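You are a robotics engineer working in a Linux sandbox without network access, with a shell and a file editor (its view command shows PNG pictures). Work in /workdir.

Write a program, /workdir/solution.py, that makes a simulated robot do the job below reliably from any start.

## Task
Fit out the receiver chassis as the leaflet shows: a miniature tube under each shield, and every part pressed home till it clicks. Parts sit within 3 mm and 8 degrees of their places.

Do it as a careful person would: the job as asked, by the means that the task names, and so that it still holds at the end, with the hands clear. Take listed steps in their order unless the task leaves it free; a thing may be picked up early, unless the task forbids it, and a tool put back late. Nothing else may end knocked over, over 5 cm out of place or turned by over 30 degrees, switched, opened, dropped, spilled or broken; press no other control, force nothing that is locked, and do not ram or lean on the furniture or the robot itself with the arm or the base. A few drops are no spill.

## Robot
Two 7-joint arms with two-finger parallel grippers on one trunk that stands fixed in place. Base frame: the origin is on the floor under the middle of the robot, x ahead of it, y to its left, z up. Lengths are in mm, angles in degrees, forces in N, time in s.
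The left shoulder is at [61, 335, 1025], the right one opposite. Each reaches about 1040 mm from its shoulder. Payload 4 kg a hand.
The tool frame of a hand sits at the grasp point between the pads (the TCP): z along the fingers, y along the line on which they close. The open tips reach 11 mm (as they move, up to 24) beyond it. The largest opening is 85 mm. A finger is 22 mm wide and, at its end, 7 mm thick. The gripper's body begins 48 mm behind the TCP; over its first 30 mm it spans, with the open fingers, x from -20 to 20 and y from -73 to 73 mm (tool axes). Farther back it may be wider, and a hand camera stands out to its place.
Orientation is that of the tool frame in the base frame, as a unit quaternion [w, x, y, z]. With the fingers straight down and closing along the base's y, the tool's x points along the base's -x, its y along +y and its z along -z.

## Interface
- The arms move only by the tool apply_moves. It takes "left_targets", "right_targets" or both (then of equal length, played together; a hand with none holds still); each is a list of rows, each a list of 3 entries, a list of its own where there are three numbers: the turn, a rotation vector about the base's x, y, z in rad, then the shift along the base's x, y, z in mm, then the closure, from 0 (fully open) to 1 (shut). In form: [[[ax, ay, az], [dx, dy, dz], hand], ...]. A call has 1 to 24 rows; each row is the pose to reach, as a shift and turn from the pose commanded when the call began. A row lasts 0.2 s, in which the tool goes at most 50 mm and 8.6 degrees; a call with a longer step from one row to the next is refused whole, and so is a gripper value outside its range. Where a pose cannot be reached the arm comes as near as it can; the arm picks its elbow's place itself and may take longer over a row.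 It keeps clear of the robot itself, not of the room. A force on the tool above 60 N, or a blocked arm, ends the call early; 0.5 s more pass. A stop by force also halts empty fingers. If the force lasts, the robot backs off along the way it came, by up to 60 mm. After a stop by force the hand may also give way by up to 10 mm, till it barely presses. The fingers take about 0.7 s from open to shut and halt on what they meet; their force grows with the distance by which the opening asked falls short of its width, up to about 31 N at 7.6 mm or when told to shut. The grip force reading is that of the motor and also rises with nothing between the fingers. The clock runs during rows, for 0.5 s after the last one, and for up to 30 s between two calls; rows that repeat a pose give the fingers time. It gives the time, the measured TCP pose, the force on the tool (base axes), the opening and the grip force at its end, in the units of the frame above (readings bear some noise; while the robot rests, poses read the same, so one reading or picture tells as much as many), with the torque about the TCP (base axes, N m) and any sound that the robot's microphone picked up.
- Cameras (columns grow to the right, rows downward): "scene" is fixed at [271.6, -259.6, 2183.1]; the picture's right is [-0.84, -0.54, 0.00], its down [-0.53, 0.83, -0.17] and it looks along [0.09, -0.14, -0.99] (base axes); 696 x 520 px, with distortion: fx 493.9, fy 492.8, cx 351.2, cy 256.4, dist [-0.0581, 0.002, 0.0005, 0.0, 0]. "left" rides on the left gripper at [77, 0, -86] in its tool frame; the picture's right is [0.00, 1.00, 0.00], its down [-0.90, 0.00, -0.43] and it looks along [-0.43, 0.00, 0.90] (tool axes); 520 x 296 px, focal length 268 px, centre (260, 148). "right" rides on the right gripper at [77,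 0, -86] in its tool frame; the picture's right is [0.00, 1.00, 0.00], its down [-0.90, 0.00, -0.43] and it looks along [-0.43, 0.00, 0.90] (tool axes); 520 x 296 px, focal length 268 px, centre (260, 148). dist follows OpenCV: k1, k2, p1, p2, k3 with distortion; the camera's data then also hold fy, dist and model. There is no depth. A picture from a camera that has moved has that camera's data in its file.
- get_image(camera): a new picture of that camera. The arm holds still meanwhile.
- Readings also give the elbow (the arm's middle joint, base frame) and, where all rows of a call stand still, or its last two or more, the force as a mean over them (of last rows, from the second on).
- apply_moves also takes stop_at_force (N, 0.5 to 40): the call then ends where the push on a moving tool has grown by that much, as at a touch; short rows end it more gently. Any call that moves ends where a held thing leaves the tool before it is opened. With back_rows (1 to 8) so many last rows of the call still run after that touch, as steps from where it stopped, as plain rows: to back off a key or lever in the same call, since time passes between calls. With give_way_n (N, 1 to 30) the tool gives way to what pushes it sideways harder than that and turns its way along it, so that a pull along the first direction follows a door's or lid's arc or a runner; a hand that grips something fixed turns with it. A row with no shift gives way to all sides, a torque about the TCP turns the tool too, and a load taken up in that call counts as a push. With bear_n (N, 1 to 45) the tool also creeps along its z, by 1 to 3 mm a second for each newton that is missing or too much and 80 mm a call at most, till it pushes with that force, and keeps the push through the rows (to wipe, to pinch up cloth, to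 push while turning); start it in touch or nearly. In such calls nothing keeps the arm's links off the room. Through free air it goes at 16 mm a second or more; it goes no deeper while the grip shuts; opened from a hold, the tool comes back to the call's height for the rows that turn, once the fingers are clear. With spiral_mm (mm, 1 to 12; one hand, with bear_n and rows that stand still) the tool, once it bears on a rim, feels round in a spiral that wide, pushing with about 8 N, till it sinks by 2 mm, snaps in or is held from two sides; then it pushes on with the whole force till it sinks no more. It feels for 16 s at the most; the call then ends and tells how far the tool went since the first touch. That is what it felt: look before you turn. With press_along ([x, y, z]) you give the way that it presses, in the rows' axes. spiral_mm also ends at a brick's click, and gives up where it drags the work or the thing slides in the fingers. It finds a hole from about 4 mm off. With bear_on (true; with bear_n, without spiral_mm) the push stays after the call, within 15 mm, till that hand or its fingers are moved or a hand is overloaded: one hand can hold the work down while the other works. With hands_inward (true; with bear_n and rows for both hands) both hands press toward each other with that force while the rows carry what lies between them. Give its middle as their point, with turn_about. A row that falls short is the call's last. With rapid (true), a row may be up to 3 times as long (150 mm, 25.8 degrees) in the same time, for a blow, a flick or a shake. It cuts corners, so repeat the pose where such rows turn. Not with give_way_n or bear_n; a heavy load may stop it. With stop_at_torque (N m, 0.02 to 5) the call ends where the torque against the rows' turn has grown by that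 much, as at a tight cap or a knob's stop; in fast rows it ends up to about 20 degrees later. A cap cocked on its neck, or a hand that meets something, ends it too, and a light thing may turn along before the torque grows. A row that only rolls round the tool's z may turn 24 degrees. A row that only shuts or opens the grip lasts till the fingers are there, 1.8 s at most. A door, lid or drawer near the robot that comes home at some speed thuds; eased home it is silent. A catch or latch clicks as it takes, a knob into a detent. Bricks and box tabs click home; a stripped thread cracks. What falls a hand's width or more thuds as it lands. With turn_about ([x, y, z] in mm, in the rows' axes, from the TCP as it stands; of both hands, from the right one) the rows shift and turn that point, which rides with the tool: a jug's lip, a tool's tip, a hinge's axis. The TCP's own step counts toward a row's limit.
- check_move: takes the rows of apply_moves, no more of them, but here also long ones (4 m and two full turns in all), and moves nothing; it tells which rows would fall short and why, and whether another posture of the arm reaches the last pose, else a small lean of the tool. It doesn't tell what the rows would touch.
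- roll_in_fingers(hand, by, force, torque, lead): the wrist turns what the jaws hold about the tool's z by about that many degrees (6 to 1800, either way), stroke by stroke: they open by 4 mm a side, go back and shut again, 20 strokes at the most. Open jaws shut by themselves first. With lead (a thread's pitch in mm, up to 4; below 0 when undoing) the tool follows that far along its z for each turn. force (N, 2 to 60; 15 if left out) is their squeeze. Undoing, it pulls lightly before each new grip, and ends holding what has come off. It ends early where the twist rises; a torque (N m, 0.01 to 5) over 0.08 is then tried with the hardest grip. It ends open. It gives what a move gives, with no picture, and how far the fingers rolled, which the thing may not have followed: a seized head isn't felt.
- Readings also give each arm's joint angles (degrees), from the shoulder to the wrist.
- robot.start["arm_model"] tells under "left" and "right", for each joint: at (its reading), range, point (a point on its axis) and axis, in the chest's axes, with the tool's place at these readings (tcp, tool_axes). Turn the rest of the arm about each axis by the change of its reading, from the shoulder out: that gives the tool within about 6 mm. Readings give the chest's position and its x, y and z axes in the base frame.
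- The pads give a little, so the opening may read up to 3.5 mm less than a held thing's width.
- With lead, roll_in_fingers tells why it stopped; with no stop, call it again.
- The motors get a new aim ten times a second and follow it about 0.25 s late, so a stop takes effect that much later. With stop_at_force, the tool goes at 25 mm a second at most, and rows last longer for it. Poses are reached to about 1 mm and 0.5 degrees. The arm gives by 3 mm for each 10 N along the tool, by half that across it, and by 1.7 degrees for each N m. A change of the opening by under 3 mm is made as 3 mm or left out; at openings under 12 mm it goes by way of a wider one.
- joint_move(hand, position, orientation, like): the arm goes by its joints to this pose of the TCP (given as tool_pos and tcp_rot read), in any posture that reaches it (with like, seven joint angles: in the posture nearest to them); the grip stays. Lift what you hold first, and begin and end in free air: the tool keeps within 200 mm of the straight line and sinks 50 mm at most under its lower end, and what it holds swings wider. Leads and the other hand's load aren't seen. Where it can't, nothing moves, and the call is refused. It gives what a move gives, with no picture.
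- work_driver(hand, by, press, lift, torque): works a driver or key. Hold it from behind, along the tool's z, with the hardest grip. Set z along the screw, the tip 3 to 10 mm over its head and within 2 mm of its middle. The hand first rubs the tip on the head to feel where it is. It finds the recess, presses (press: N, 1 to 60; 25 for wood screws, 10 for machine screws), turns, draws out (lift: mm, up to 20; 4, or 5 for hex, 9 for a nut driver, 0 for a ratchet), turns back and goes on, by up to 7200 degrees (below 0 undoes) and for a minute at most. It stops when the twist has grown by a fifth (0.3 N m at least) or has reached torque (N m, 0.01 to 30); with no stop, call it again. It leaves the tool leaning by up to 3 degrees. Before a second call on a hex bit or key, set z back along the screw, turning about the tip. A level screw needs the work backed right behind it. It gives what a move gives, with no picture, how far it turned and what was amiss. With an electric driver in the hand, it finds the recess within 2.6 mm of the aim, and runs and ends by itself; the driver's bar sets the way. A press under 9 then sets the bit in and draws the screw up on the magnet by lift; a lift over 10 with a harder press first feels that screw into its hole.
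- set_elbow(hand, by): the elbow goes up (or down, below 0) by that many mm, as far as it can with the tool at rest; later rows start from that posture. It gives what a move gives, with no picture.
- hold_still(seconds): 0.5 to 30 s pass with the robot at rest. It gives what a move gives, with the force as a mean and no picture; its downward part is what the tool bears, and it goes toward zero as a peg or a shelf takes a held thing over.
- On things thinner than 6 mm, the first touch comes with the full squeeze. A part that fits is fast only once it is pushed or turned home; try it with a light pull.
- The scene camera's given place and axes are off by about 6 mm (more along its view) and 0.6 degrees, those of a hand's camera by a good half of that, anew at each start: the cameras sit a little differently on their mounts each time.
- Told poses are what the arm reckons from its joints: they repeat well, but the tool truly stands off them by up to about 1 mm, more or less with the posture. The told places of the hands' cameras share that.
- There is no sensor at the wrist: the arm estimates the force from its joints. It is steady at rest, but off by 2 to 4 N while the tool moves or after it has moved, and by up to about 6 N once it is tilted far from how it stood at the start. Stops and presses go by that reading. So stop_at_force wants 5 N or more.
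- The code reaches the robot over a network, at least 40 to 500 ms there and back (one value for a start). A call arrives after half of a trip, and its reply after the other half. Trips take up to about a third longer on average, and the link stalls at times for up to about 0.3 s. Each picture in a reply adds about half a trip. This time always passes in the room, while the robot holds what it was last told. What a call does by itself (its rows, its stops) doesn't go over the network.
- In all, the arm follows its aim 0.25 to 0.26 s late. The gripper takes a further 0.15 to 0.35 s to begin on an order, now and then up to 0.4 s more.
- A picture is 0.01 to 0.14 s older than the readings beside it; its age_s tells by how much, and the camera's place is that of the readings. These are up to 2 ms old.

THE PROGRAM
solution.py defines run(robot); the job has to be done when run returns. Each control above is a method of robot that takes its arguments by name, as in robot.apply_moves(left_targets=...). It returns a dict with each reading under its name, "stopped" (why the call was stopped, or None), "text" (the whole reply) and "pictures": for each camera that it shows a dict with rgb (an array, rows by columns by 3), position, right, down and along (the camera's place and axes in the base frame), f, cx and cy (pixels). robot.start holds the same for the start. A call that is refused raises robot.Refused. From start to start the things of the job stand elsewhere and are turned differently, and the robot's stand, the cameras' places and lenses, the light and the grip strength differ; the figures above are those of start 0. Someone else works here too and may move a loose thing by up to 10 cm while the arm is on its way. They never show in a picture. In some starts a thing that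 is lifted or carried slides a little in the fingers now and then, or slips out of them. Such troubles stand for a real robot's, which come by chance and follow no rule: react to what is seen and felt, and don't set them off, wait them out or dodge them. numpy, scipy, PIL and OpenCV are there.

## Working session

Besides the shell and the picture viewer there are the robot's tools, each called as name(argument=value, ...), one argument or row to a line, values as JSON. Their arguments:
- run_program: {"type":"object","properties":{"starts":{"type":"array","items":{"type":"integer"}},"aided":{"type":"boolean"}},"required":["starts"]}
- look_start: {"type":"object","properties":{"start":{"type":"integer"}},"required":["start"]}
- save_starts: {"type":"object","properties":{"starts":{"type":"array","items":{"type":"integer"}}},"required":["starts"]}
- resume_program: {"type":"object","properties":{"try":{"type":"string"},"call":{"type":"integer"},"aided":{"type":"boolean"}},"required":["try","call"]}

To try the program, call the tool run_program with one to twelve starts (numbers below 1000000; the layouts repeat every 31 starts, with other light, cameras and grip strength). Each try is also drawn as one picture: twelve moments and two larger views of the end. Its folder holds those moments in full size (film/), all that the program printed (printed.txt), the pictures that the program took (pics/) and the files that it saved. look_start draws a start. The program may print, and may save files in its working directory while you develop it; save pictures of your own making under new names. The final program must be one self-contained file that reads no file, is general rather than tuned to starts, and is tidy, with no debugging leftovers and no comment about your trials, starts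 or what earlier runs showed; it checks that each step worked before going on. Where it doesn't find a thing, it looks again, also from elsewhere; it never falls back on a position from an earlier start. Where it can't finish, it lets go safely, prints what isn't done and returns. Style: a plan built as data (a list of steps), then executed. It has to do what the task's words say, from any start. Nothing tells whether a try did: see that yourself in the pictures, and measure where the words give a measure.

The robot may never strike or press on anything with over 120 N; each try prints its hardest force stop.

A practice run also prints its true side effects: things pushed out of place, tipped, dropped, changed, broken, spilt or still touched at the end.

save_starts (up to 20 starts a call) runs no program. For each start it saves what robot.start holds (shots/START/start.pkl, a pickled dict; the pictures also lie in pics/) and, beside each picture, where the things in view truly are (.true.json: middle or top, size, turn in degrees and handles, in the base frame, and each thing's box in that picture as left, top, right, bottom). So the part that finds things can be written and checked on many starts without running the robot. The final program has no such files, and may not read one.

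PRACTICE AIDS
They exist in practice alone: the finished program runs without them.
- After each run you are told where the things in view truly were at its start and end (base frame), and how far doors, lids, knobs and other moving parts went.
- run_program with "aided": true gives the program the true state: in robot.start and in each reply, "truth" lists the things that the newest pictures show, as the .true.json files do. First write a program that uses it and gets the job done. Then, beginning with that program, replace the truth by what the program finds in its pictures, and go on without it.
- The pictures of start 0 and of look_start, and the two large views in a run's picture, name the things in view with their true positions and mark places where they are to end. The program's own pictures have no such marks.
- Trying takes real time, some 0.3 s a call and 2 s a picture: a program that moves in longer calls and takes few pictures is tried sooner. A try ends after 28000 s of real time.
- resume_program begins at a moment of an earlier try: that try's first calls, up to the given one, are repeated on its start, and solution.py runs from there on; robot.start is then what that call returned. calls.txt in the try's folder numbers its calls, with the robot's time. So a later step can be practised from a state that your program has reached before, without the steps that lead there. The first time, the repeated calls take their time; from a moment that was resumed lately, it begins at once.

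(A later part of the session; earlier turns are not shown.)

```bash
cd /workdir && ls && wc -l src/*.py dev/hook.py && cat dev/build.sh && cat src/a_geometry.py src/b_kit.py
```

```text
__pycache__
dev
pics
runs
shots
solution.py
src
start0
v
   79 src/a_geometry.py
  186 src/b_kit.py
  182 src/c_vision.py
  159 src/c_with_colours.py
  138 src/d_arm.py
  144 src/e_room.py
  339 src/f_job.py
   38 dev/hook.py
 1265 total
#!/bin/bash
cd /workdir
if [ "$1" = final ]; then cat src/[a-z]_*.py | grep -v '#D$' > solution.py; else cat src/[a-z]_*.py dev/hook.py $@ > solution.py; fi
python3 -m py_compile solution.py && wc -l solution.py
"""Fits out the receiver chassis in the order of its leaflet.

The hand cameras find the chassis, the racks and the parts by fitting their outlines to the pictures.
Lengths are in mm, angles in degrees, forces in N. A pose is a 4 x 4 matrix in the base frame.
"""
from copy import copy
from dataclasses import dataclass
from itertools import product

import cv2
import numpy as np
from scipy.spatial.transform import Rotation

UP = np.array([0.0, 0.0, 1.0])


class Setback(Exception):
    """A move or a check that did not work out."""


# ---------------------------------------------------------------- geometry

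def turn(vector):
    return Rotation.from_rotvec(vector, degrees=True).as_matrix()


def turn_vector(matrix):
    return Rotation.from_matrix(matrix).as_rotvec(degrees=True)


def pose(position=(0, 0, 0), rotation=np.eye(3)):
    matrix = np.eye(4)
    matrix[:3, :3], matrix[:3, 3] = rotation, position
    return matrix


def level_pose(x, y, z, yaw=0.0):
    return pose((x, y, z), turn((0, 0, yaw)))


def inverse(matrix):
    return np.linalg.inv(matrix)


def moved(matrix, points):
    return np.asarray(points, float) @ matrix[:3, :3].T + matrix[:3, 3]


def shifted(matrix, by):
    return pose(by) @ matrix


def yaw_of(matrix):
    return np.degrees(np.arctan2(matrix[1, 0], matrix[0, 0]))


def length(vector):
    return np.linalg.norm(vector, axis=-1)


def unit(vector):
    return vector / np.maximum(length(vector), 1e-9)[..., None]


def leaning(yaw, tilt):
    """Tool axes with the fingers leaning outward from straight down and the camera on the far side."""
    return turn((0, 0, yaw)) @ turn((0, -tilt, 0)) @ np.diag([1.0, -1.0, -1.0])


def lathe(*profile, at=(0, 0), sides=32):
    """Corners of a round body, given as pairs of height and radius."""
    angle = (np.arange(sides) + 0.5) * 2 * np.pi / sides
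    return np.array([(at[0] + r * np.cos(a), at[1] + r * np.sin(a), z) for z, r in profile for a in angle])


def block(half_x, half_y, *heights, at=(0, 0)):
    return np.array([(at[0] + a * half_x, at[1] + b * half_y, z) for z in heights for a in (-1, 1) for b in (-1, 1)], float)


# ---------------------------------------------------------------- the kit

# A shape is a list of convex pieces, from the bottom up. Each comes with the mix of red, green and blue
# that is greater inside its outline than outside. HIDES marks a piece that only covers what is behind it.
DARK, LIGHT = (-0.33, -0.33, -0.33), (0.33, 0.33, 0.33)
REDDER, GREENER, BLUER, YELLOWER = (1, -1, 0), (-1, 1, 0), (-0.8, 0, 0.8), (0.4, 0.4, -0.8)
LESS_BLUE, MORE_RED, WOODEN, HIDES = (0, 0, -1), (1, 0, 0), (1.5, -1.5, 0), None


# A profile runs round a part from the middle of its lower end to the middle of its top, as steps of height,
# radius and finish. A finish is the mean and the spread of the logarithms of brightness, red and blue against green.
FINISHES = {
    'black': ((3.5, -0.01, -0.04), (0.45, 0.08, 0.1)),
    'glass': ((4.1, 0.0, -0.09), (0.5, 0.07, 0.07)),
    'pins': ((4.45, 0.0, -0.04), (0.6, 0.06, 0.06)),
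    'metal': ((4.55, 0.02, -0.04), (0.45, 0.06, 0.08)),
    'dull': ((4.3, 0.02, -0.06), (0.22, 0.06, 0.08)),
    'bright': ((5.15, -0.01, 0.02), (0.45, 0.03, 0.04)),
    'brass': ((5.2, 0.04, -0.25), (0.4, 0.07, 0.2)),
    'brown': ((3.8, 0.38, -0.2), (0.5, 0.2, 0.15)),
    'red': ((4.4, 0.85, -0.02), (0.5, 0.3, 0.07)),
    'yellow': ((4.9, 0.1, -0.75), (0.4, 0.07, 0.25)),
    'green': ((4.6, -0.45, -0.35), (0.4, 0.13, 0.14)),
    'blue': ((4.45, -0.42, 0.6), (0.4, 0.2, 0.16)),
}


@dataclass
class Kind:
    shape: list
    profile: tuple = ()
    width: float = 0.0      # between the fingers
    grips: tuple = ()       # heights above the foot at which it can be held
    plug: float = 0.0       # how far it reaches below its foot
    travel: float = 0.0     # how far it moves from entering its place to being home
    flats: float = 10.0     # the angle between two ways of taking it
    first_flat: float = 0.0

    @property
    def top(self):
        return max(points[:, 2].max() for points, _ in self.shape)

    @property
    def corners(self):
        return np.vstack([points for points, _ in self.shape] + [lathe((-self.plug, self.profile[0][1]), sides=12)])


def octal(shape, profile, width, grips):
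    return Kind(shape, ((-12, 9.5, 'pins'), (0, 11, 'pins'), *profile), width, grips, plug=12, travel=12)


def metal_tube(mix, finish):
    return octal([(lathe((0, 15.5), (9, 15.6)), DARK if mix is DARK else HIDES),
                  (lathe((9, 12.8), (51, 12.8), (53, 12), (54, 10.5)), mix)],
                 ((0, 15.5, 'black'), (6, 15.5, 'black'), (10, 12.8, finish), (53, 12.8, finish), (54, 0, finish)), 25.9, (40, 44))


def coil_can(mix, finish):
    return Kind([(block(11, 11, 0, 40), HIDES), (block(11.1, 11.1, 40, 52), mix), (lathe((52, 2.6)), DARK)],
                ((-8, 5, 'pins'), (0, 6, 'pins'), (0, 11, 'bright'), (40, 11, 'metal'), (52, 11, finish), (52, 0, finish)),
                22, (36, 42), plug=8, travel=8, flats=90)


KINDS = {
    'capacitor': octal([(lathe((0, 17), (8, 17)), DARK), (lathe((8, 17), (69, 17)), BLUER), (lathe((69.5, 14)), MORE_RED)],
                       ((0, 17, 'black'), (9, 17, 'black'), (69, 17, 'blue'), (69.5, 14, 'blue'), (69.5, 0, 'bright')),
                       34.3, (52, 58)),
    'tall tube': octal([(lathe((0, 15.5), (21, 15.5)), DARK), (lathe((21, 17), (72, 17)), DARK),
                        (lathe((72, 17), (77, 15.8), (82, 13), (86, 8), (88, 2)), DARK)],
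                       ((0, 15.5, 'black'), (22, 16, 'black'), (74, 17, 'glass'), (83, 12, 'black'), (88, 0, 'black')),
                       34.3, (58, 64)),
    'short tube': octal([(lathe((0, 15.5), (21, 15.5)), DARK), (lathe((21, 14), (52, 14)), DARK),
                         (lathe((52, 14), (57, 13), (61, 10.7), (64.5, 6.3), (66, 2)), DARK)],
                        ((0, 15.5, 'brown'), (22, 15.5, 'brown'), (53, 14, 'glass'), (62, 10, 'black'), (66, 0, 'black')),
                        28, (42, 46)),
    'black tube': metal_tube(DARK, 'black'),
    'red tube': metal_tube(REDDER, 'red'),
    'miniature tube': Kind([(lathe((0, 9), (34, 9)), DARK), (lathe((34, 8.6), (39, 8.4), (42, 6.5), (47, 1.5)), DARK)],
                           ((-7, 5, 'pins'), (0, 5.5, 'pins'), (34, 6.5, 'glass'), (34, 8.6, 'black'), (40, 7.5, 'black'), (44, 0, 'black')),
                           17.8, (26, 30), plug=7, travel=7),
    'shield': Kind([(lathe((0, 12.7), (55, 12.7)), BLUER), (lathe((56, 11.1)), LIGHT), (lathe((56, 5)), DARK)],
                   ((0, 9.5, 'black'), (0, 12.7, 'metal'), (8, 12.7, 'pins'), (46, 12.7, 'metal'), (56, 12.7, 'dull'),
                    (56, 5, 'pins'), (56, 0, 'black')),
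                   25, (40, 44), travel=55, flats=36, first_flat=18),
    'red can': coil_can(REDDER, 'red'),
    'yellow can': coil_can(YELLOWER, 'yellow'),
    'green can': coil_can(GREENER, 'green'),
    'knob': Kind([(lathe((0, 14.7), (2.5, 14.7)), DARK), (lathe((2.5, 12), (19.5, 12)), DARK), (lathe((19.7, 8.1)), LIGHT)],
                 ((0, 14.7, 'brown'), (2.5, 14.7, 'brown'), (3, 12, 'brown'), (19.5, 12, 'brown'), (19.7, 8, 'brown'), (19.7, 0, 'brass')),
                 24.1, (12,), travel=13),
}

# Places on the chassis: x to the rear, y to the left, z above the plate.
OCTAL = [(52, 51.7 - 46.5 * i, 4) for i in range(5)]
MINIATURE = [(-4, y, 7) for y in (132, 44, -44, -132)]
SQUARE = [(-4, y, 2.5) for y in (88, 0, -88)]
SHAFTS = [(-58, y, 3.2) for y in (90, 0, -90)]

CHASSIS = Kind([(block(85.1, 160.1, -48, 0), HIDES), (block(85.1, 160.1, 0), LIGHT)]
               + [(lathe((0, 16.85), (3.5, 16.85), at=at), DARK) for at in OCTAL]
               + [(lathe((0, 10.3), (6.5, 10.3), at=at), DARK) for at in MINIATURE]
               + [(block(11.86, 11.86, 0, 2.5, at=at), DARK) for at in SQUARE]
               + [(lathe((0, 5.3), at=(-25, at[1])), LESS_BLUE) for at in SQUARE]
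               + [(lathe((0, 7), (3.5, 7), at=at, sides=6), DARK) for at in SHAFTS]
               + [(lathe((3.5, 3), (16, 3), at=at), HIDES) for at in SHAFTS])
TRANSFORMER = Kind([(block(25, 32, 0, 44), HIDES), (block(21, 28, 44, 62), HIDES)])
TRANSFORMER_AT = (52, 118, 0)
CHASSIS_HEIGHT, RACK_HEIGHT = 48, 15
WALL_Y = -690
FIRST_LOOK = (660, -160, 788)

# How the kit comes packed: the left and the right slot of each row, from the rear.
SLOTS = [(x, y, 0) for x in (104, 52, 0, -52, -104) for y in (25, -25)]
PACKING = {
    'left': ('tall tube', 'black tube', 'yellow can', 'red tube', 'shield', 'miniature tube',
             'miniature tube', 'shield', 'knob', 'knob'),
    'right': ('capacitor', 'short tube', 'red can', 'green can', 'miniature tube', 'shield',
              'shield', 'miniature tube', 'knob'),
}
RACKS = {side: Kind([(block(130, 50, -RACK_HEIGHT, 0), WOODEN)]
                    + [(lathe((2, KINDS[name].plug), at=at), HIDES) for name, at in zip(names, SLOTS) if KINDS[name].plug])
         for side, names in PACKING.items()}

# The leaflet, step by step: a part and its place on the chassis.
PLAN = ([*zip(('capacitor', 'tall tube', 'short tube', 'black tube', 'red tube'), OCTAL)]
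        + [('miniature tube', at) for at in MINIATURE]
        + [('shield', (x, y, 0)) for x, y, _ in MINIATURE]
        + [*zip(('red can', 'yellow can', 'green can'), SQUARE)]
        + [('knob', at) for at in SHAFTS])


class Thing:
    """Something that stands free, or rides on a rack, on the chassis or in a hand."""

    def __init__(self, name, kind, place, on=None):
        self.name, self.kind, self.place, self.on = name, kind, place, on

    @property
    def pose(self):
        return self.place if self.on is None else self.on.pose @ self.place

    @pose.setter
    def pose(self, matrix):
        self.place = matrix if self.on is None else inverse(self.on.pose) @ matrix

    @property
    def position(self):
        return self.pose[:3, 3]

    @property
    def middle(self):
        return moved(self.pose, UP * self.kind.top / 2)

    @property
    def stands(self):
        return self.pose[2, 2] > np.cos(np.radians(3))

    def attach(self, to):
        matrix = self.pose
        self.on = to
        self.pose = matrix


def open_pads(opening):
    """The dark pads of the wide open fingers, in the tool frame."""
    rounded = ((10.7, -25.8), (10.7, 7.2), (9.5, 10), (6.7, 11.2))
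    return Kind([(np.vstack([block(x, 0.8, z, at=(0, side * (opening / 2 + 0.85))) for x, z in rounded]), DARK)
                 for side in (-1, 1)])


def finger_tip(opening):
    return np.interp(opening, (0, 35, 60, 85), (24, 23, 19.5, 11.2))


def finger_pieces(opening):
    """Convex pieces of both fingers in the tool frame."""
    half, tip = opening / 2, finger_tip(opening)
    pieces = []
    for side in (-1, 1):
        pieces += [block(11, 3.5, tip - 37, tip, at=(0, side * (half + 3.5))),
                   block(7, 3.5, tip - 42, tip - 6, at=(0, side * (half + 10))),
                   np.vstack([block(14, 12, tip - 40, tip - 57, at=(0, side * (half + 19))),
                              block(19, 26, -70, at=(0, side * 42))])]
    return pieces
```

```bash
cd /workdir && cat src/c_vision.py src/c_with_colours.py
```

```text
# ---------------------------------------------------------------- seeing

class Picture:
    """A picture of a hand camera, with the pose of the tool at that time."""

    def __init__(self, data, arm):
        self.rgb = np.asarray(data['rgb'], np.float32)
        self.focal, self.centre = data['f'], np.array([data['cx'], data['cy']]) - 0.5
        self.size = np.array(self.rgb.shape[1::-1])
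        self.arm, self.tool, self.opening, self.load = arm, arm.pose, arm.opening, arm.load

    @property
    def camera(self):
        return self.tool @ self.arm.mount

    @property
    def eye(self):
        return self.camera[:3, 3]

    def local(self, points):
        return (points - self.eye) @ self.camera[:3, :3]

    def pixels(self, points):
        local = self.local(points)
        return local[..., :2] / np.maximum(local[..., 2:], 1) * self.focal + self.centre

    def cells(self, points):
        """The rows and the columns of the pixels nearest to points."""
        pixels = np.clip(np.round(self.pixels(points)).astype(int), 0, self.size - 1)
        return pixels[..., 1], pixels[..., 0]

    def colours(self, pixels, image=None):
        pixels = pixels.astype(np.float32)
        return cv2.remap(self.rgb if image is None else image, pixels[..., 0], pixels[..., 1], cv2.INTER_LINEAR,
                         borderMode=cv2.BORDER_REPLICATE)

    def inside(self, pixels, margin):
        return np.all((pixels >= margin) & (pixels <= self.size - 1 - margin), axis=-1)

    def hull(self, points):
        """The corners that make up the outline of a convex piece, and their pixels; None if out of view."""
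        if self.local(points)[:, 2].min() < 8:
            return None
        pixels = self.pixels(points)
        if np.any(pixels.max(0) < 0) or np.any(pixels.min(0) > self.size):
            return None
        order = cv2.convexHull(pixels.astype(np.float32), returnPoints=False)[:, 0]
        return points[order], pixels[order]

    def paint(self, things):
        """Which piece shows in each pixel, numbered from back to front, and the list of these pieces."""

        def depth(thing):
            return {'rack': 2e6, 'chassis': 1e6}.get(thing.name, length((thing.position - self.eye)[:2]))

        pieces = [(thing, moved(thing.pose, points), mix)
                  for thing in sorted(things, key=depth, reverse=True) if thing is not self.load
                  for points, mix in thing.kind.shape]
        pieces += [(None, moved(self.tool, points), HIDES) for points in finger_pieces(self.opening)]
        pieces += [(thing, moved(thing.pose, points), mix)
                   for thing in things if thing is self.load for points, mix in thing.kind.shape]
        numbers, shown = np.zeros(self.size[::-1], np.uint8), []
        for thing, points, mix in pieces:
            hull = self.hull(points)
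            if hull is not None:
                shown.append((thing, *hull, mix))
                cv2.fillConvexPoly(numbers, np.round(hull[1] * 8).astype(np.int32), len(shown), shift=3)
        return numbers, shown

    def between_fingers(self):
        """One in each pixel that the fingers leave clear, else zero."""
        return 1 - cv2.dilate(np.minimum(self.paint([])[0], 1), np.ones((9, 9), np.uint8))

    def outlines(self, wanted, things):
        """Points on the visible outlines of the wanted things: owner, point, outward normal and colour mix."""
        numbers, shown = self.paint(things)
        front = cv2.dilate(numbers, np.ones((5, 5), np.uint8))
        rows = [np.zeros((0, 9))]
        for number, (thing, points, pixels, mix) in enumerate(shown, 1):
            if mix is HIDES or thing not in wanted:
                continue
            sides = np.roll(pixels, -1, 0) - pixels
            ends = np.cumsum(length(sides))
            count = int(np.clip(ends[-1] / 5, 10, 240))
            along = (np.arange(count) + 0.5) * ends[-1] / count
            i = np.searchsorted(ends, along)
            back = ((ends[i] - along) / length(sides)[i])[:, None]
            samples = points[i] * back + np.roll(points, -1, 0)[i] * (1 - back)
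            normals = unit(sides[i]) @ np.array([[0, -1], [1, 0]])
            seen = self.inside(self.pixels(samples), 4) & (front[self.cells(samples)] <= number)
            rows.append(np.c_[np.full(count, wanted.index(thing)), samples, normals, np.tile(mix, (count, 1))][seen])
        rows = np.vstack(rows)
        return rows[:, 0].astype(int), rows[:, 1:4], rows[:, 4:6], rows[:, 6:]

    def edges(self, points, normals, mixes, reach):
        """How far out along its normal the edge for each point lies, in pixels; nan where there is none."""
        offsets = np.arange(-reach - 1, reach + 1.01, 0.25)
        lines = self.pixels(points)[:, None] + offsets[None, :, None] * normals[:, None]
        tangents = (normals @ np.array([[0, 1], [-1, 0]]))[:, None]
        values = np.einsum('nkc,nc->nk', sum(self.colours(lines + t * tangents) for t in (-1, 0, 1)) / 3, mixes)
        drops, offsets = values[:, :-8] - values[:, 8:], offsets[4:-4]
        best = np.argmax(drops * (1 - 0.3 * (offsets / reach) ** 2), axis=1)
        peak = drops[np.arange(len(best)), best]
        weights = np.maximum(drops - 0.6 * peak[:, None], 0) * (abs(offsets - offsets[best, None]) < 1.6)
        found = (weights * offsets).sum(1) / (weights.sum(1) + 1e-9)
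        return np.where((peak > 10) & (abs(offsets[best]) < reach), found, np.nan)


def fit(pictures, doubts, things, reaches=(4, 3, 2, 2), calibrate=None):
    """Moves things until their outlines lie on the edges in the pictures.

    doubts gives for each thing how far it may be off: three lengths and three angles. With calibrate,
    that arm's camera mount is fitted too. Returns for each thing the share of its outline that was seen.
    """
    wanted = list(doubts)
    things = wanted + [thing for thing in things if thing not in doubts]
    prior = 1 / np.maximum(np.concatenate([*doubts.values(), (6, 6, 6, 0.6, 0.6, 0.6) if calibrate else np.zeros(6)]), 1e-4) ** 2
    change = np.zeros(len(prior))
    for reach in reaches:
        slopes, gaps, owners = [np.zeros((0, len(prior)))], [np.zeros(0)], [np.zeros(0, int)]
        for picture in pictures:
            owner, points, normals, mixes = picture.outlines(wanted, things)
            if not len(owner):
                continue
            local = picture.local(points)
            in_camera = np.c_[normals, -(normals * local[:, :2]).sum(1) / local[:, 2]] * picture.focal / local[:, 2:]
            in_base = in_camera @ picture.camera[:3, :3].T
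            levers = points - np.array([thing.position for thing in wanted])[owner]
            slope = np.zeros((len(owner), len(wanted) + 1, 6))
            slope[np.arange(len(owner)), owner] = np.c_[in_base, np.radians(np.cross(levers, in_base))]
            if picture.arm is calibrate:
                slope[:, -1] = -np.c_[in_camera, np.radians(np.cross(local, in_camera))]
            slopes.append(slope.reshape(len(owner), -1))
            gaps.append(picture.edges(points, normals, mixes, reach))
            owners.append(owner)
        slopes, gaps, owners = np.vstack(slopes), np.concatenate(gaps), np.concatenate(owners)
        found, step = np.isfinite(gaps), np.zeros(len(prior))
        for scale in np.geomspace(reach, max(0.5, reach / 5), 6):
            weighted = slopes[found].T / (1 + ((gaps[found] - slopes[found] @ step) / scale) ** 2)
            step = np.linalg.solve(weighted @ slopes[found] + np.diag(prior), weighted @ gaps[found] - prior * change)
        change += step
        for thing, part in zip(wanted, step.reshape(-1, 6)):
            thing.pose = pose(thing.position + part[:3], turn(part[3:]) @ thing.pose[:3, :3])
        if calibrate:
            calibrate.mount = calibrate.mount @ pose(step[-6:-3], turn(step[-3:]))
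    close = abs(np.nan_to_num(gaps - slopes @ step, nan=9)) < 1
    return [close[owners == i].sum() / max((owners == i).sum(), 20) for i in range(len(wanted))]


def search(picture, kind, around, span=140, grain=2.0):
    """The level pose around a point at which the outlines of a kind match the picture best, and its score."""
    yaws = np.arange(-44, 45, 2)
    radius = max(length(points[:, :2]).max() for points, _ in kind.shape)
    pad, half = int(radius / grain) + 2, int((span + radius) / grain)
    x, y = np.meshgrid(*(around[i] + grain * np.arange(-half, half + 1) for i in (0, 1)), indexing='ij')
    clear, layers, total = picture.between_fingers(), {}, 0
    for points, mix in kind.shape:
        if mix is not HIDES:
            corners = cv2.convexHull(points[:, :2].astype(np.float32))[:, 0]
            for start, side in zip(corners, np.roll(corners, -1, 0) - corners):
                n = int(np.ceil(length(side) / grain))
                total += length(side)
                layers.setdefault((mix, 8 * round(points[:, 2].max() / 8)), []).extend(
                    (*(start + side * (k + 0.5) / n), side[1] / n, -side[0] / n) for k in range(n))
    scores = np.zeros((len(yaws), *x.shape), np.float32)
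    for (mix, level), samples in layers.items():
        pixels = picture.pixels(np.dstack([x, y, np.full_like(x, around[2] + level)]))
        values = cv2.GaussianBlur(picture.colours(pixels) @ np.float32(mix), (0, 0), 1.2)
        slope = -np.dstack(np.gradient(values))
        slope *= (picture.inside(pixels, 3) * picture.colours(pixels, clear) / (length(slope) + 4))[..., None]
        samples = np.array(samples)
        for score, yaw in zip(scores, yaws):
            rotation = turn((0, 0, yaw))[:2, :2]
            kernel = np.zeros((2 * pad + 1, 2 * pad + 1, 2), np.float32)
            np.add.at(kernel, tuple((np.round(samples[:, :2] @ rotation.T / grain).astype(int) + pad).T), samples[:, 2:] @ rotation.T)
            for i in (0, 1):
                score += cv2.filter2D(np.float32(slope[..., i]), -1, kernel[..., i], borderType=cv2.BORDER_CONSTANT) / total
    scores[:, np.hypot(x - around[0], y - around[1]) > span] = -1
    k, i, j = np.unravel_index(scores.argmax(), scores.shape)
    return level_pose(x[i, j], y[i, j], around[2], yaws[k]), scores[k, i, j]


# ---------------------------------------------------------------- finding a part that has gone astray

HALO, RING = 5, 0.5
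MAT_COLOUR = (4.55, -0.18, -0.1)
GROUND_SPREADS = {'mat': (0.3, 0.03, 0.03), 'rack': (0.35, 0.05, 0.09), 'chassis': (0.3, 0.03, 0.1)}
ATTITUDES = [turn((0, 0, yaw)) @ turn((0, tilt, 0))
             for tilt, yaws in ((0, (0, 45)), (180, (0,)), (25, range(0, 360, 90)), (90, range(0, 360, 20))) for yaw in yaws]


def skin(kind, count):
    """Points spread evenly over a part, about its middle, with their normals and the numbers of their finishes."""
    z, r = np.array([(-kind.plug, 0)] + [step[:2] for step in kind.profile], float).T
    areas = np.r_[0, np.cumsum(np.hypot(np.diff(z), np.diff(r)) * (r[1:] + r[:-1]))]
    shares = (np.arange(count) + 0.5) / count * areas[-1]
    band = np.searchsorted(areas, shares) - 1
    angle = np.radians(137.508 * np.arange(count))
    facing = np.radians(kind.flats) * np.round(angle / np.radians(kind.flats))
    radius = np.sqrt(np.interp(shares, areas, r ** 2)) / np.cos(angle - facing)
    points = np.c_[radius * np.cos(angle), radius * np.sin(angle), np.interp(shares, areas, z) - kind.top / 2]
    normals = unit(np.c_[np.diff(z)[band] * np.cos(facing), np.diff(z)[band] * np.sin(facing), -np.diff(r)[band]])
    return points, normals, np.array([list(FINISHES).index(step[2]) for step in kind.profile])[band]


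def likeness(colours, mean, spread):
    return 1 / (1 + ((((colours - mean) / spread) ** 2).sum(-1) / 7) ** 2)


def read_grounds(picture, things):
    """The logarithmic colours of a picture, freed of their cast, and where mat, rack and plate should show bare."""
    logs = np.log(cv2.GaussianBlur(picture.rgb, (0, 0), 0.6) + 8)
    colours = np.dstack([logs.mean(2), logs[..., 0] - logs[..., 1], logs[..., 2] - logs[..., 1]])
    numbers, shown = picture.paint(things)
    names = np.array(['mat'] + [thing.name if thing and mix in (WOODEN, LIGHT) else '' for thing, _, _, mix in shown])[numbers]
    grounds = {name: cv2.erode(np.uint8(names == name), np.ones((3, 3), np.uint8), borderValue=0) > 0 for name in GROUND_SPREADS}
    green = colours[grounds['mat'] & (colours[..., 1] < -0.08)]
    if len(green) > 500:
        colours -= (np.median(green, axis=0) - MAT_COLOUR) * (0.5, 1, 1)
    return colours, grounds


class Mat:
    """Where the mat was free of other things when the work began."""
    CORNER, SIZE, GRAIN = np.array([400, -750]), np.array([200, 400]), 3

    def __init__(self, pictures, things, height):
        self.height = height
        cells = np.dstack([np.indices(self.SIZE).transpose(1, 2, 0) * self.GRAIN + self.CORNER, np.full(self.SIZE, height)])
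        seen, taken = np.zeros((2, *self.SIZE), bool)
        for picture in pictures:
            colours, grounds = read_grounds(picture, things)
            foreign = cv2.erode(np.uint8(grounds['mat'] & (colours[..., 1] > MAT_COLOUR[1] / 2)), np.ones((5, 5), np.uint8))
            pixels = picture.pixels(cells)
            shown = picture.inside(pixels, 0) & (picture.colours(pixels, picture.between_fingers()) > 0)
            seen |= shown
            taken |= shown & (picture.colours(pixels, foreign) > 0)
        self.free = cv2.erode(np.uint8(seen & ~taken), np.ones((7, 7), np.uint8), borderValue=0) > 0

    def is_free(self, points):
        cells = np.clip(np.round((points[..., :2] - self.CORNER) / self.GRAIN).astype(int), 0, self.SIZE - 1)
        return self.free[cells[..., 0], cells[..., 1]]

    def shows_in(self, picture):
        """The pixels whose lines of sight end on the free mat."""
        pixels = np.dstack(np.meshgrid(*map(np.arange, picture.size)))
        rays = np.dstack([(pixels - picture.centre) / picture.focal, np.ones(pixels.shape[:2])]) @ picture.camera[:3, :3].T
        return self.is_free(picture.eye + rays * (picture.eye[2] - self.height) / np.maximum(-rays[..., 2:], 0.01))


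def evidence(picture, things, mat):
    """For each finish and pixel, how much more the colour is like the finish than like the bare mat, rack or plate."""
    colours, grounds = read_grounds(picture, things)
    grounds['mat'] &= mat.shows_in(picture)
    grounds['chassis'] &= picture.rgb.max(2) < 250
    bare, telling = 0, False
    for name, mask in grounds.items():
        if mask.sum() > 500:
            near = cv2.dilate(np.uint8(mask), np.ones((11, 11), np.uint8))
            bare = np.maximum(bare, near * likeness(colours, np.median(colours[mask], axis=0), GROUND_SPREADS[name]))
            telling |= mask
    own = np.array([likeness(colours, *finish) for finish in FINISHES.values()])
    return np.float32((own - bare - 0.3 * (1 - own) * (1 - bare)) * telling)


class Hunt:
    """Looks for one part, in any attitude, in a growing set of pictures."""

    def __init__(self, part, things, mat, ground):
        self.name, self.kind, self.mat, self.ground = part.name, part.kind, mat, ground
        self.things = [thing for thing in things if thing is not part]
        self.skins = {count: skin(part.kind, count) for count in (100, 300, 2000)}
        self.maps = {}

    def add(self, picture):
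        self.maps[picture] = evidence(picture, self.things, self.mat)

    def agreement(self, middles, rotations, count):
        """For many poses, the mean evidence within the outline, less that around it and a price for sinking in."""
        points, normals, finishes = self.skins[count]
        solid = points[:, 2] > -self.kind.top / 2
        rotations = np.swapaxes(rotations, -1, -2)
        points, normals = points @ rotations + middles[:, None], normals @ rotations
        total, weight = np.zeros(len(middles)), np.full(len(middles), count / 8 / 300 ** 2)
        for picture, maps in self.maps.items():
            sight = picture.eye - middles
            nearness = picture.inside(picture.pixels(middles), 0) / length(sight) ** 2
            if nearness.any():
                facing = (normals @ unit(sight)[:, :, None])[..., 0]
                inner, outer = (maps[(finishes, *picture.cells(where))] for where in (points, points + HALO * normals))
                total += nearness * (np.maximum(facing, 0) * inner - RING * (abs(facing) < 0.3) * np.maximum(outer, 0)).sum(1)
                weight += nearness * (count / 12 + (np.maximum(facing, 0) * (inner != 0)).sum(1) / 2)
        sunk = np.clip(self.ground.heights(points[:, solid]) - points[:, solid, 2], 0, 3)
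        return total / weight - 0.3 * sunk.mean(1)

    def guesses(self, spots):
        """The most promising middles and rotations of the part at rest on these spots."""
        kind, guesses = self.kind, []
        spots = np.c_[spots[:, :2], self.ground.heights(spots)]
        hints = sum(picture.colours(picture.pixels(spots[None] + UP * kind.width / 2),
                                    cv2.blur(maps[np.unique(self.skins[100][2])].max(0), (7, 7)))[0]
                    for picture, maps in self.maps.items())
        spots = spots[np.argsort(-hints)[:1000]]
        for attitude in ATTITUDES:
            middles = spots + UP * (attitude[2, 2] * kind.top / 2 - (kind.corners @ attitude[2]).min())
            scores = self.agreement(middles, attitude, 100)
            for _ in range(4):
                best = scores.argmax()
                guesses.append((scores[best] + 0.15 * (attitude[2, 2] > 0.99), middles[best], attitude))
                scores[length(middles - middles[best]) < 25] = -9
        return [guess[1:] for guess in sorted(guesses, key=lambda guess: -guess[0])[:14]]

    def refine(self, middle, rotation):
        """Improves a guess, at first only by sliding it over the ground: more freedom has to pay its way."""
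        rng, matches = np.random.default_rng(0), []
        for shifting, turning, price in (((1, 1, 0), (0, 0, 4), 0), ((1, 1, 1), (0, 0, 4), 0.03), ((1, 1, 1), (4, 4, 4), 0.07)):
            for reach in np.geomspace(4, 0.5, 12):
                shifts, spins = rng.normal(size=(2, 40, 3)) * reach * np.array([[shifting], [turning]])
                best = np.argsort(-self.agreement(middle + shifts, turn(spins) @ rotation, 300))[:7]
                middle, rotation = middle + shifts[best].mean(0), turn(spins[best].mean(0)) @ rotation
            score = self.agreement(middle[None], rotation, 2000)[0] - price - 0.05 * (rotation[2, 2] < -0.5)
            matches.append((score, pose(middle, rotation) @ pose(-UP * self.kind.top / 2)))
        return max(matches, key=lambda match: match[0])

    def matches(self, spots, likely):
        """The best matches near these spots or at the likely poses, each as a score and a thing, the best first."""
        refined = sorted((self.refine(*guess) for guess in self.guesses(spots)), key=lambda match: -match[0])
        distinct = []
        for score, place in refined:
            if all(length(place[:3, 3] - other[:3, 3]) > 8 for _, other in distinct):
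                distinct.append((score, place))
        distinct = distinct[:6] + [(self.agreement(moved(place, [UP * self.kind.top / 2]), place[:3, :3], 2000)[0], place)
                                   for place in likely]
        matches = []
        for score, place in distinct:
            thing = Thing(self.name, self.kind, place)
            seen, = fit(self.maps, {thing: (2, 2, 0.1, 0, 0, 0)}, self.things, (4, 2))
            matches.append((score + (seen - 0.25) / 2, thing))
        return sorted(matches, key=lambda match: -match[0])
```

```bash
cd /workdir && cat src/d_arm.py src/e_room.py
```

```text
# ---------------------------------------------------------------- the arms

class Arm:
    UPPER_ARM, FOREARM, HAND = 420.8, 314.5, 309.5

    def __init__(self, robot, side):
        self.robot, self.side, self.reply = robot, side, robot.start
        self.sign = 1 if side == 'left' else -1
        self.shoulder = np.array([61.0, 335 * self.sign, 1025])
        self.rest = pose((500, 430 * self.sign, 1050), leaning(0, 25))
        self.bias = np.zeros(3)
        self.closure = float(np.clip(1 - self.opening / 85, 0, 1))
        self.load = None
        self.clicks = 0
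        camera = robot.start['pictures'][side]
        axes = Rotation.from_matrix(np.c_[camera['right'], camera['down'], camera['along']]).as_matrix()
        self.mount = inverse(self.pose) @ pose(camera['position'], axes)

    def reading(self, name):
        return np.array(self.reply[f'{self.side}_{name}'], float)

    @property
    def pose(self):
        return pose(self.position, Rotation.from_quat(np.roll(self.reading('tcp_rot'), -1)).as_matrix())

    @property
    def position(self):
        return self.reading('tool_pos') + self.bias

    @property
    def opening(self):
        return float(self.reading('opening'))

    @property
    def force(self):
        return self.reading('wrist_force')

    def command(self, control, **arguments):
        """Gives an order, counts the clicks heard and minds the load; returns why the order was stopped, or None."""
        try:
            self.reply = control(**arguments)
        except self.robot.Refused as refusal:
            raise Setback(f'the {self.side} arm refused a move: {refusal}') from None
        heard, stopped = str(self.reply.get('heard')), self.reply['stopped']
        self.clicks += heard.count('snap') - heard.count('pop')
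        log_call(self, arguments)  #D
        if self.load and ('left the tool' in str(stopped) or self.opening < self.load.kind.width / 2):
            raise Setback(f'the {self.unload().name} slipped out of the fingers')
        return stopped

    def unload(self):
        part, self.load = self.load, None
        part.attach(None)
        return part

    def send(self, rows, **options):
        rows = [[np.radians(spin).tolist(), np.asarray(shift, float).tolist(), self.closure] for spin, shift in rows]
        return self.command(self.robot.apply_moves, **{f'{self.side}_targets': rows}, **options)

    def follow(self, *targets, pace=40.0, **options):
        """Goes through the poses in straight lines, at most pace mm a row; returns why it was stopped, or None."""
        start, path = self.pose, []
        for a, b in zip((start, *targets), targets):
            spin, shift = turn_vector(b[:3, :3] @ a[:3, :3].T), b[:3, 3] - a[:3, 3]
            n = int(np.ceil(max(length(shift) / pace, length(spin) / 7, 1e-6)))
            path += [pose(a[:3, 3] + shift * k / n, turn(spin * k / n) @ a[:3, :3]) for k in range(1, n + 1)]
        while path:
            rows, path = path[:24], path[24:]
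            stopped = self.send([(turn_vector(row[:3, :3] @ start[:3, :3].T), row[:3, 3] - start[:3, 3]) for row in rows], **options)
            if stopped:
                return stopped
            start = rows[-1]
        return None

    def move(self, *targets, **options):
        stopped = self.follow(*targets, **options)
        if length(self.position - targets[-1][:3, 3]) > 5:
            raise Setback(f'the {self.side} arm did not get to its aim: {stopped or "it fell short"}')

    def nudge(self, shift, rows=1):
        """Shifts the commanded pose, whatever the tool is bearing on."""
        return self.send([((0, 0, 0), np.asarray(shift) * k / rows) for k in range(1, rows + 1)])

    def swing(self, to, like):
        """Goes by the joints, in free air, into the posture nearest to like."""
        orientation = np.roll(Rotation.from_matrix(to[:3, :3]).as_quat(), 1).tolist()
        self.command(self.robot.joint_move, hand=self.side, position=to[:3, 3].tolist(), orientation=orientation, like=like.tolist())

    def set_opening(self, opening):
        """Takes effect with the next move."""
        self.closure = float(np.clip(1 - opening / 85, 0, 1))

    def grip(self, opening):
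        self.set_opening(opening)
        self.nudge((0, 0, 0))

    def look(self):
        reply = self.robot.get_image(camera=self.side)
        self.truth = reply.get('truth')  #D
        return Picture(reply['pictures'][self.side], self)

    def viewing(self, point, distance, yaw, tilt):
        """The pose from which the camera looks straight at a point."""
        rotation = leaning(yaw, tilt)
        return pose(point - rotation @ moved(self.mount, (0, 0, distance)), rotation)

    def to_wrist(self, tool):
        return tool[:3, 3] - self.HAND * tool[:3, 2] - self.shoulder

    def posture(self, tool):
        """The joint angles that reach a pose with the elbow up and the wrist farthest from its stops."""
        wrist, upper, fore = self.to_wrist(tool), self.UPPER_ARM, self.FOREARM
        stretch = np.clip(length(wrist), 200, upper + fore - 1)
        heading, sink, rise, elbow = np.degrees([np.arctan2(wrist[1], wrist[0]), np.arccos(unit(wrist)[2]),
                                                 np.arccos((upper ** 2 + stretch ** 2 - fore ** 2) / (2 * upper * stretch)),
                                                 np.arccos((stretch ** 2 - upper ** 2 - fore ** 2) / (2 * upper * fore))])
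        hand = leaning(heading, 180 - sink + rise - elbow).T @ tool[:3, :3]
        twist, bend, roll = np.degrees([np.arctan2(-hand[1, 2], -hand[0, 2]), np.arccos(np.clip(hand[2, 2], -1, 1)),
                                        np.arctan2(-hand[2, 1], hand[2, 0])])
        if abs(twist) + abs(roll) > 180:
            twist, bend, roll = twist - 180 * np.sign(twist), -bend, roll - 180 * np.sign(roll)
        return np.array([-self.sign * heading, sink - rise, 0, elbow, self.sign * twist, bend, self.sign * roll])

    def strain(self, tool):
        """How awkward a pose is for the arm; inf if it is out of reach or brings the wrist to the wall."""
        wrist, joints = self.to_wrist(tool), abs(self.posture(tool))
        stretch, to_wall = length(wrist), wrist[1] + self.shoulder[1] - WALL_Y
        if not 290 < stretch < 722 or to_wall < 60 or joints[5] > 110 or max(joints[4], joints[6]) > 160:
            return np.inf
        excess = ((stretch - 660) / 25, (22 - joints[5]) / 8, (120 - to_wall) / 20, (max(joints[4], joints[6]) - 130) / 12)
        return (np.maximum(excess, 0) ** 2).sum()

    def drawn_in(self, tool):
        """A pose near this one that is high above the work and well within reach."""
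        tool = shifted(tool, UP * max(1030 - tool[2, 3], 0))
        wrist = self.to_wrist(tool)
        radius = np.sqrt(np.clip(length(wrist), 340, 650) ** 2 - wrist[2] ** 2)
        return shifted(tool, (radius / length(wrist[:2]) - 1) * wrist * (1, 1, 0))
# ---------------------------------------------------------------- keeping clear

def box_points(x, y, z, spacing):
    axes = [np.linspace(low, high, int(np.ceil((high - low) / spacing)) + 1) for low, high in (x, y, z)]
    return np.stack(np.meshgrid(*axes), -1).reshape(-1, 3)


def hand_points(opening):
    """Points all over the gripper and its camera, in the tool frame."""
    half, tip = opening / 2, finger_tip(opening)
    finger = np.vstack([box_points((-11, 11), (half, half + 7), (tip - 37, tip - 3), 7),
                        box_points((-8, 8), (half, half + 7), (tip, tip), 7),
                        box_points((-7, 7), (half + 13.5, half + 13.5), (tip - 42, tip - 7), 7),
                        *(box_points((-14, 14), (y - 6, y + 6), (z + 5, z + 5), 7)
                          for y, z in np.linspace((half + 25.5, tip - 51), (63, -75), 5)),
                        box_points((-19, 19), (half, half + 14), (tip - 44, tip - 44), 10)])
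    return np.vstack([finger, finger * (1, -1, 1), box_points((-20, 20), (-42, 42), (-90, -48), 14),
                      box_points((-56, 88), (-25, 25), (-100, -78), 18), box_points((-56, 45), (-45, 45), (-200, -110), 23),
                      box_points((-50, 50), (-50, 50), (-360, -240), 50)])


class Relief:
    """The height of everything on the table, as a map that tells how near points come to it."""
    CORNER, SIZE, GAPS = np.array([400, -750]), (600, 1200), (0, 1, 2, 3, 4, 5, 6, 8, 12)

    def __init__(self, things, table):
        heights = np.full(self.SIZE, table, np.float32)
        slabs = []
        for thing in things:
            for points, _ in thing.kind.shape:
                points = moved(thing.pose, points)
                levels = np.unique(np.round(points[:, 2] / 2) * 2)
                for low, high in zip(levels, [*levels[1:], levels[-1]]):
                    slabs.append((high, points[points[:, 2] >= low - 1, :2]))
        for top, corners in sorted(slabs, key=lambda slab: slab[0]):
            corners = np.round((corners - self.CORNER)[:, ::-1] * 8).astype(np.int32)
            if top > table:
                cv2.fillConvexPoly(heights, cv2.convexHull(corners), float(top), shift=3)
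        self.maps = np.array([cv2.dilate(heights, cv2.getStructuringElement(cv2.MORPH_ELLIPSE, (2 * gap + 1,) * 2)) + gap
                              for gap in self.GAPS])

    def heights(self, points, level=0):
        cells = np.clip(np.round(points[..., :2] - self.CORNER).astype(int), 0, np.array(self.SIZE) - 1)
        return self.maps[level, cells[..., 0], cells[..., 1]]

    def depths(self, points):
        """For each of GAPS, how far the points have to rise to keep that gap."""
        return (self.heights(points, slice(None)) - points[:, 2]).max(1)

    def gap(self, points):
        kept = np.count_nonzero(self.depths(points) <= 0)
        return self.GAPS[kept - 1] if kept else -1

    def route(self, start, end, points):
        """Poses that lead up from start, across above everything, and down to end."""
        spin = turn_vector(end[:3, :3] @ start[:3, :3].T)
        height = min(start[2, 3], end[2, 3])
        for share in np.linspace(0, 1, int(length(end[:2, 3] - start[:2, 3]) / 10 + length(spin) / 5) + 2):
            xy = start[:2, 3] + share * (end[:2, 3] - start[:2, 3])
            between = pose((*xy, height), turn(spin * share) @ start[:3, :3])
            height += max(self.depths(moved(between, points))[-1] + 8, 0)
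        return [shifted(stop, UP * max(height - stop[2, 3], 0)) for stop in (start, end)] + [end]


@dataclass
class Grasp:
    arm: Arm
    hold: np.ndarray        # the tool's pose in the frame of the part
    opening: float          # of the fingers, on their way to the part and away from it
    cost: float


def trouble(arm, tool, points, relief):
    """The cost of bringing the hand down to a pose, from the arm's strain and the room left; inf if it can't be done."""
    strain = (arm.strain(tool) + arm.strain(shifted(tool, UP * 90))) / 2
    gap = relief.gap(moved(tool, points)) if strain < np.inf else -1
    return strain + max(6 - gap, 0) ** 2 / 2 if gap >= 0 else np.inf


def best_grasp(arms, holds, places, opening, relief):
    """The arm and the hold with the most room and the easiest reach at all these places of a part."""
    points = hand_points(opening)
    grasp = min((Grasp(arm, hold, opening, cost + sum(trouble(arm, place @ hold, points, relief) for place in places))
                 for hold, cost in holds for arm in arms), key=lambda grasp: grasp.cost)
    if grasp.cost == np.inf:
        raise Setback('there is no room for the hand')
    return grasp


def best_rest(arm, opening, relief, mat):
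    """The tool's pose that sets its load on flat, free ground: upright if the hold allows it, else on its side."""
    kind, points, options = arm.load.kind, hand_points(opening), [(np.inf, None)]
    axis, reach = unit(arm.load.place[:3, 2] * (1, 0, 1)), kind.width / 2 + 8
    surround = box_points((-reach, reach), (-reach, reach), (-kind.plug - 8, kind.top + 8), 8)
    spots = box_points((560, 700), (-540, 300), (0, 0), 20)
    for tilt, yaw in product((0, 90, -90), range(0, 360, 30)):
        tool = pose(rotation=turn((0, 0, yaw)) @ turn((0, tilt, 0)) @ [np.cross((0, 1, 0), axis), (0, 1, 0), axis])
        part = tool @ arm.load.place
        offset = -np.r_[moved(part, UP * kind.top / 2)[:2], moved(part, kind.corners)[:, 2].min()]
        beneath = spots[:, None] + moved(part, surround) + offset
        heights = relief.heights(beneath)
        flat = (np.ptp(heights, axis=1) < 1) & mat.is_free(beneath).all(1) & (tool[2, 2] < 0.1)
        for spot in spots[flat] + UP * heights[flat, :1]:
            to = shifted(tool, spot + offset)
            cost = length(to[:2, 3] - arm.position[:2]) / 100 + (100 + 5 * part[0, 2] if tilt else 0)
            options.append((cost + trouble(arm, to, points, relief), to))
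    cost, tool = min(options, key=lambda option: option[0])
    note('  rest', cost, tool[:3, 3] if tool is not None else None)  #D
    if tool is None:
        raise Setback(f'there is no place to set the {arm.load.name} down')
    return tool


def upright_holds(kind):
    """Ways to take a standing part, each with its cost."""
    for yaw in kind.first_flat + kind.flats * np.arange(-6, 7):
        if abs(yaw) <= 60:
            for tilt in range(5, 46, 5):
                for height in kind.grips:
                    rotation = leaning(yaw, tilt)
                    yield (pose(UP * height - rotation[:, 2] * (18 if height < 20 else 15), rotation),
                           (tilt / 25) ** 2 + (yaw / 50) ** 2)


def fallen_holds(part):
    """Ways to take a part in any attitude; those from which it can be stood up at once cost least."""
    kind = part.kind
    for yaw, tilt, roll in product(range(0, 360, 90 if kind.flats == 90 else 15), range(10, 171, 10), (0, 180)):
        rotation = leaning(yaw, tilt) @ turn((0, 0, roll))
        steepness = -part.pose[2, :3] @ rotation[:, 2]
        if steepness > 0.6:
            cost = ((tilt - 45) / 25) ** 2 + 6 * (1 - steepness) + 30 * (tilt > (50 if roll else 90))
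            for height, depth in product((kind.top / 2 + 4, kind.grips[-1]), (15, 18, 20)):
                yield pose(UP * height - rotation[:, 2] * depth, rotation), cost + (depth - 15) ** 2 / 3


def pressing_holds(kind):
    """Ways to set the shut fingertips on top of a standing part, each with its cost."""
    for yaw in range(-60, 61, 15):
        for tilt in range(0, 31, 5):
            rotation = leaning(yaw, tilt)
            yield pose(UP * kind.top - rotation @ (-min(tilt, 6), 0, finger_tip(0)), rotation), (tilt / 12) ** 2 + (yaw / 50) ** 2
```

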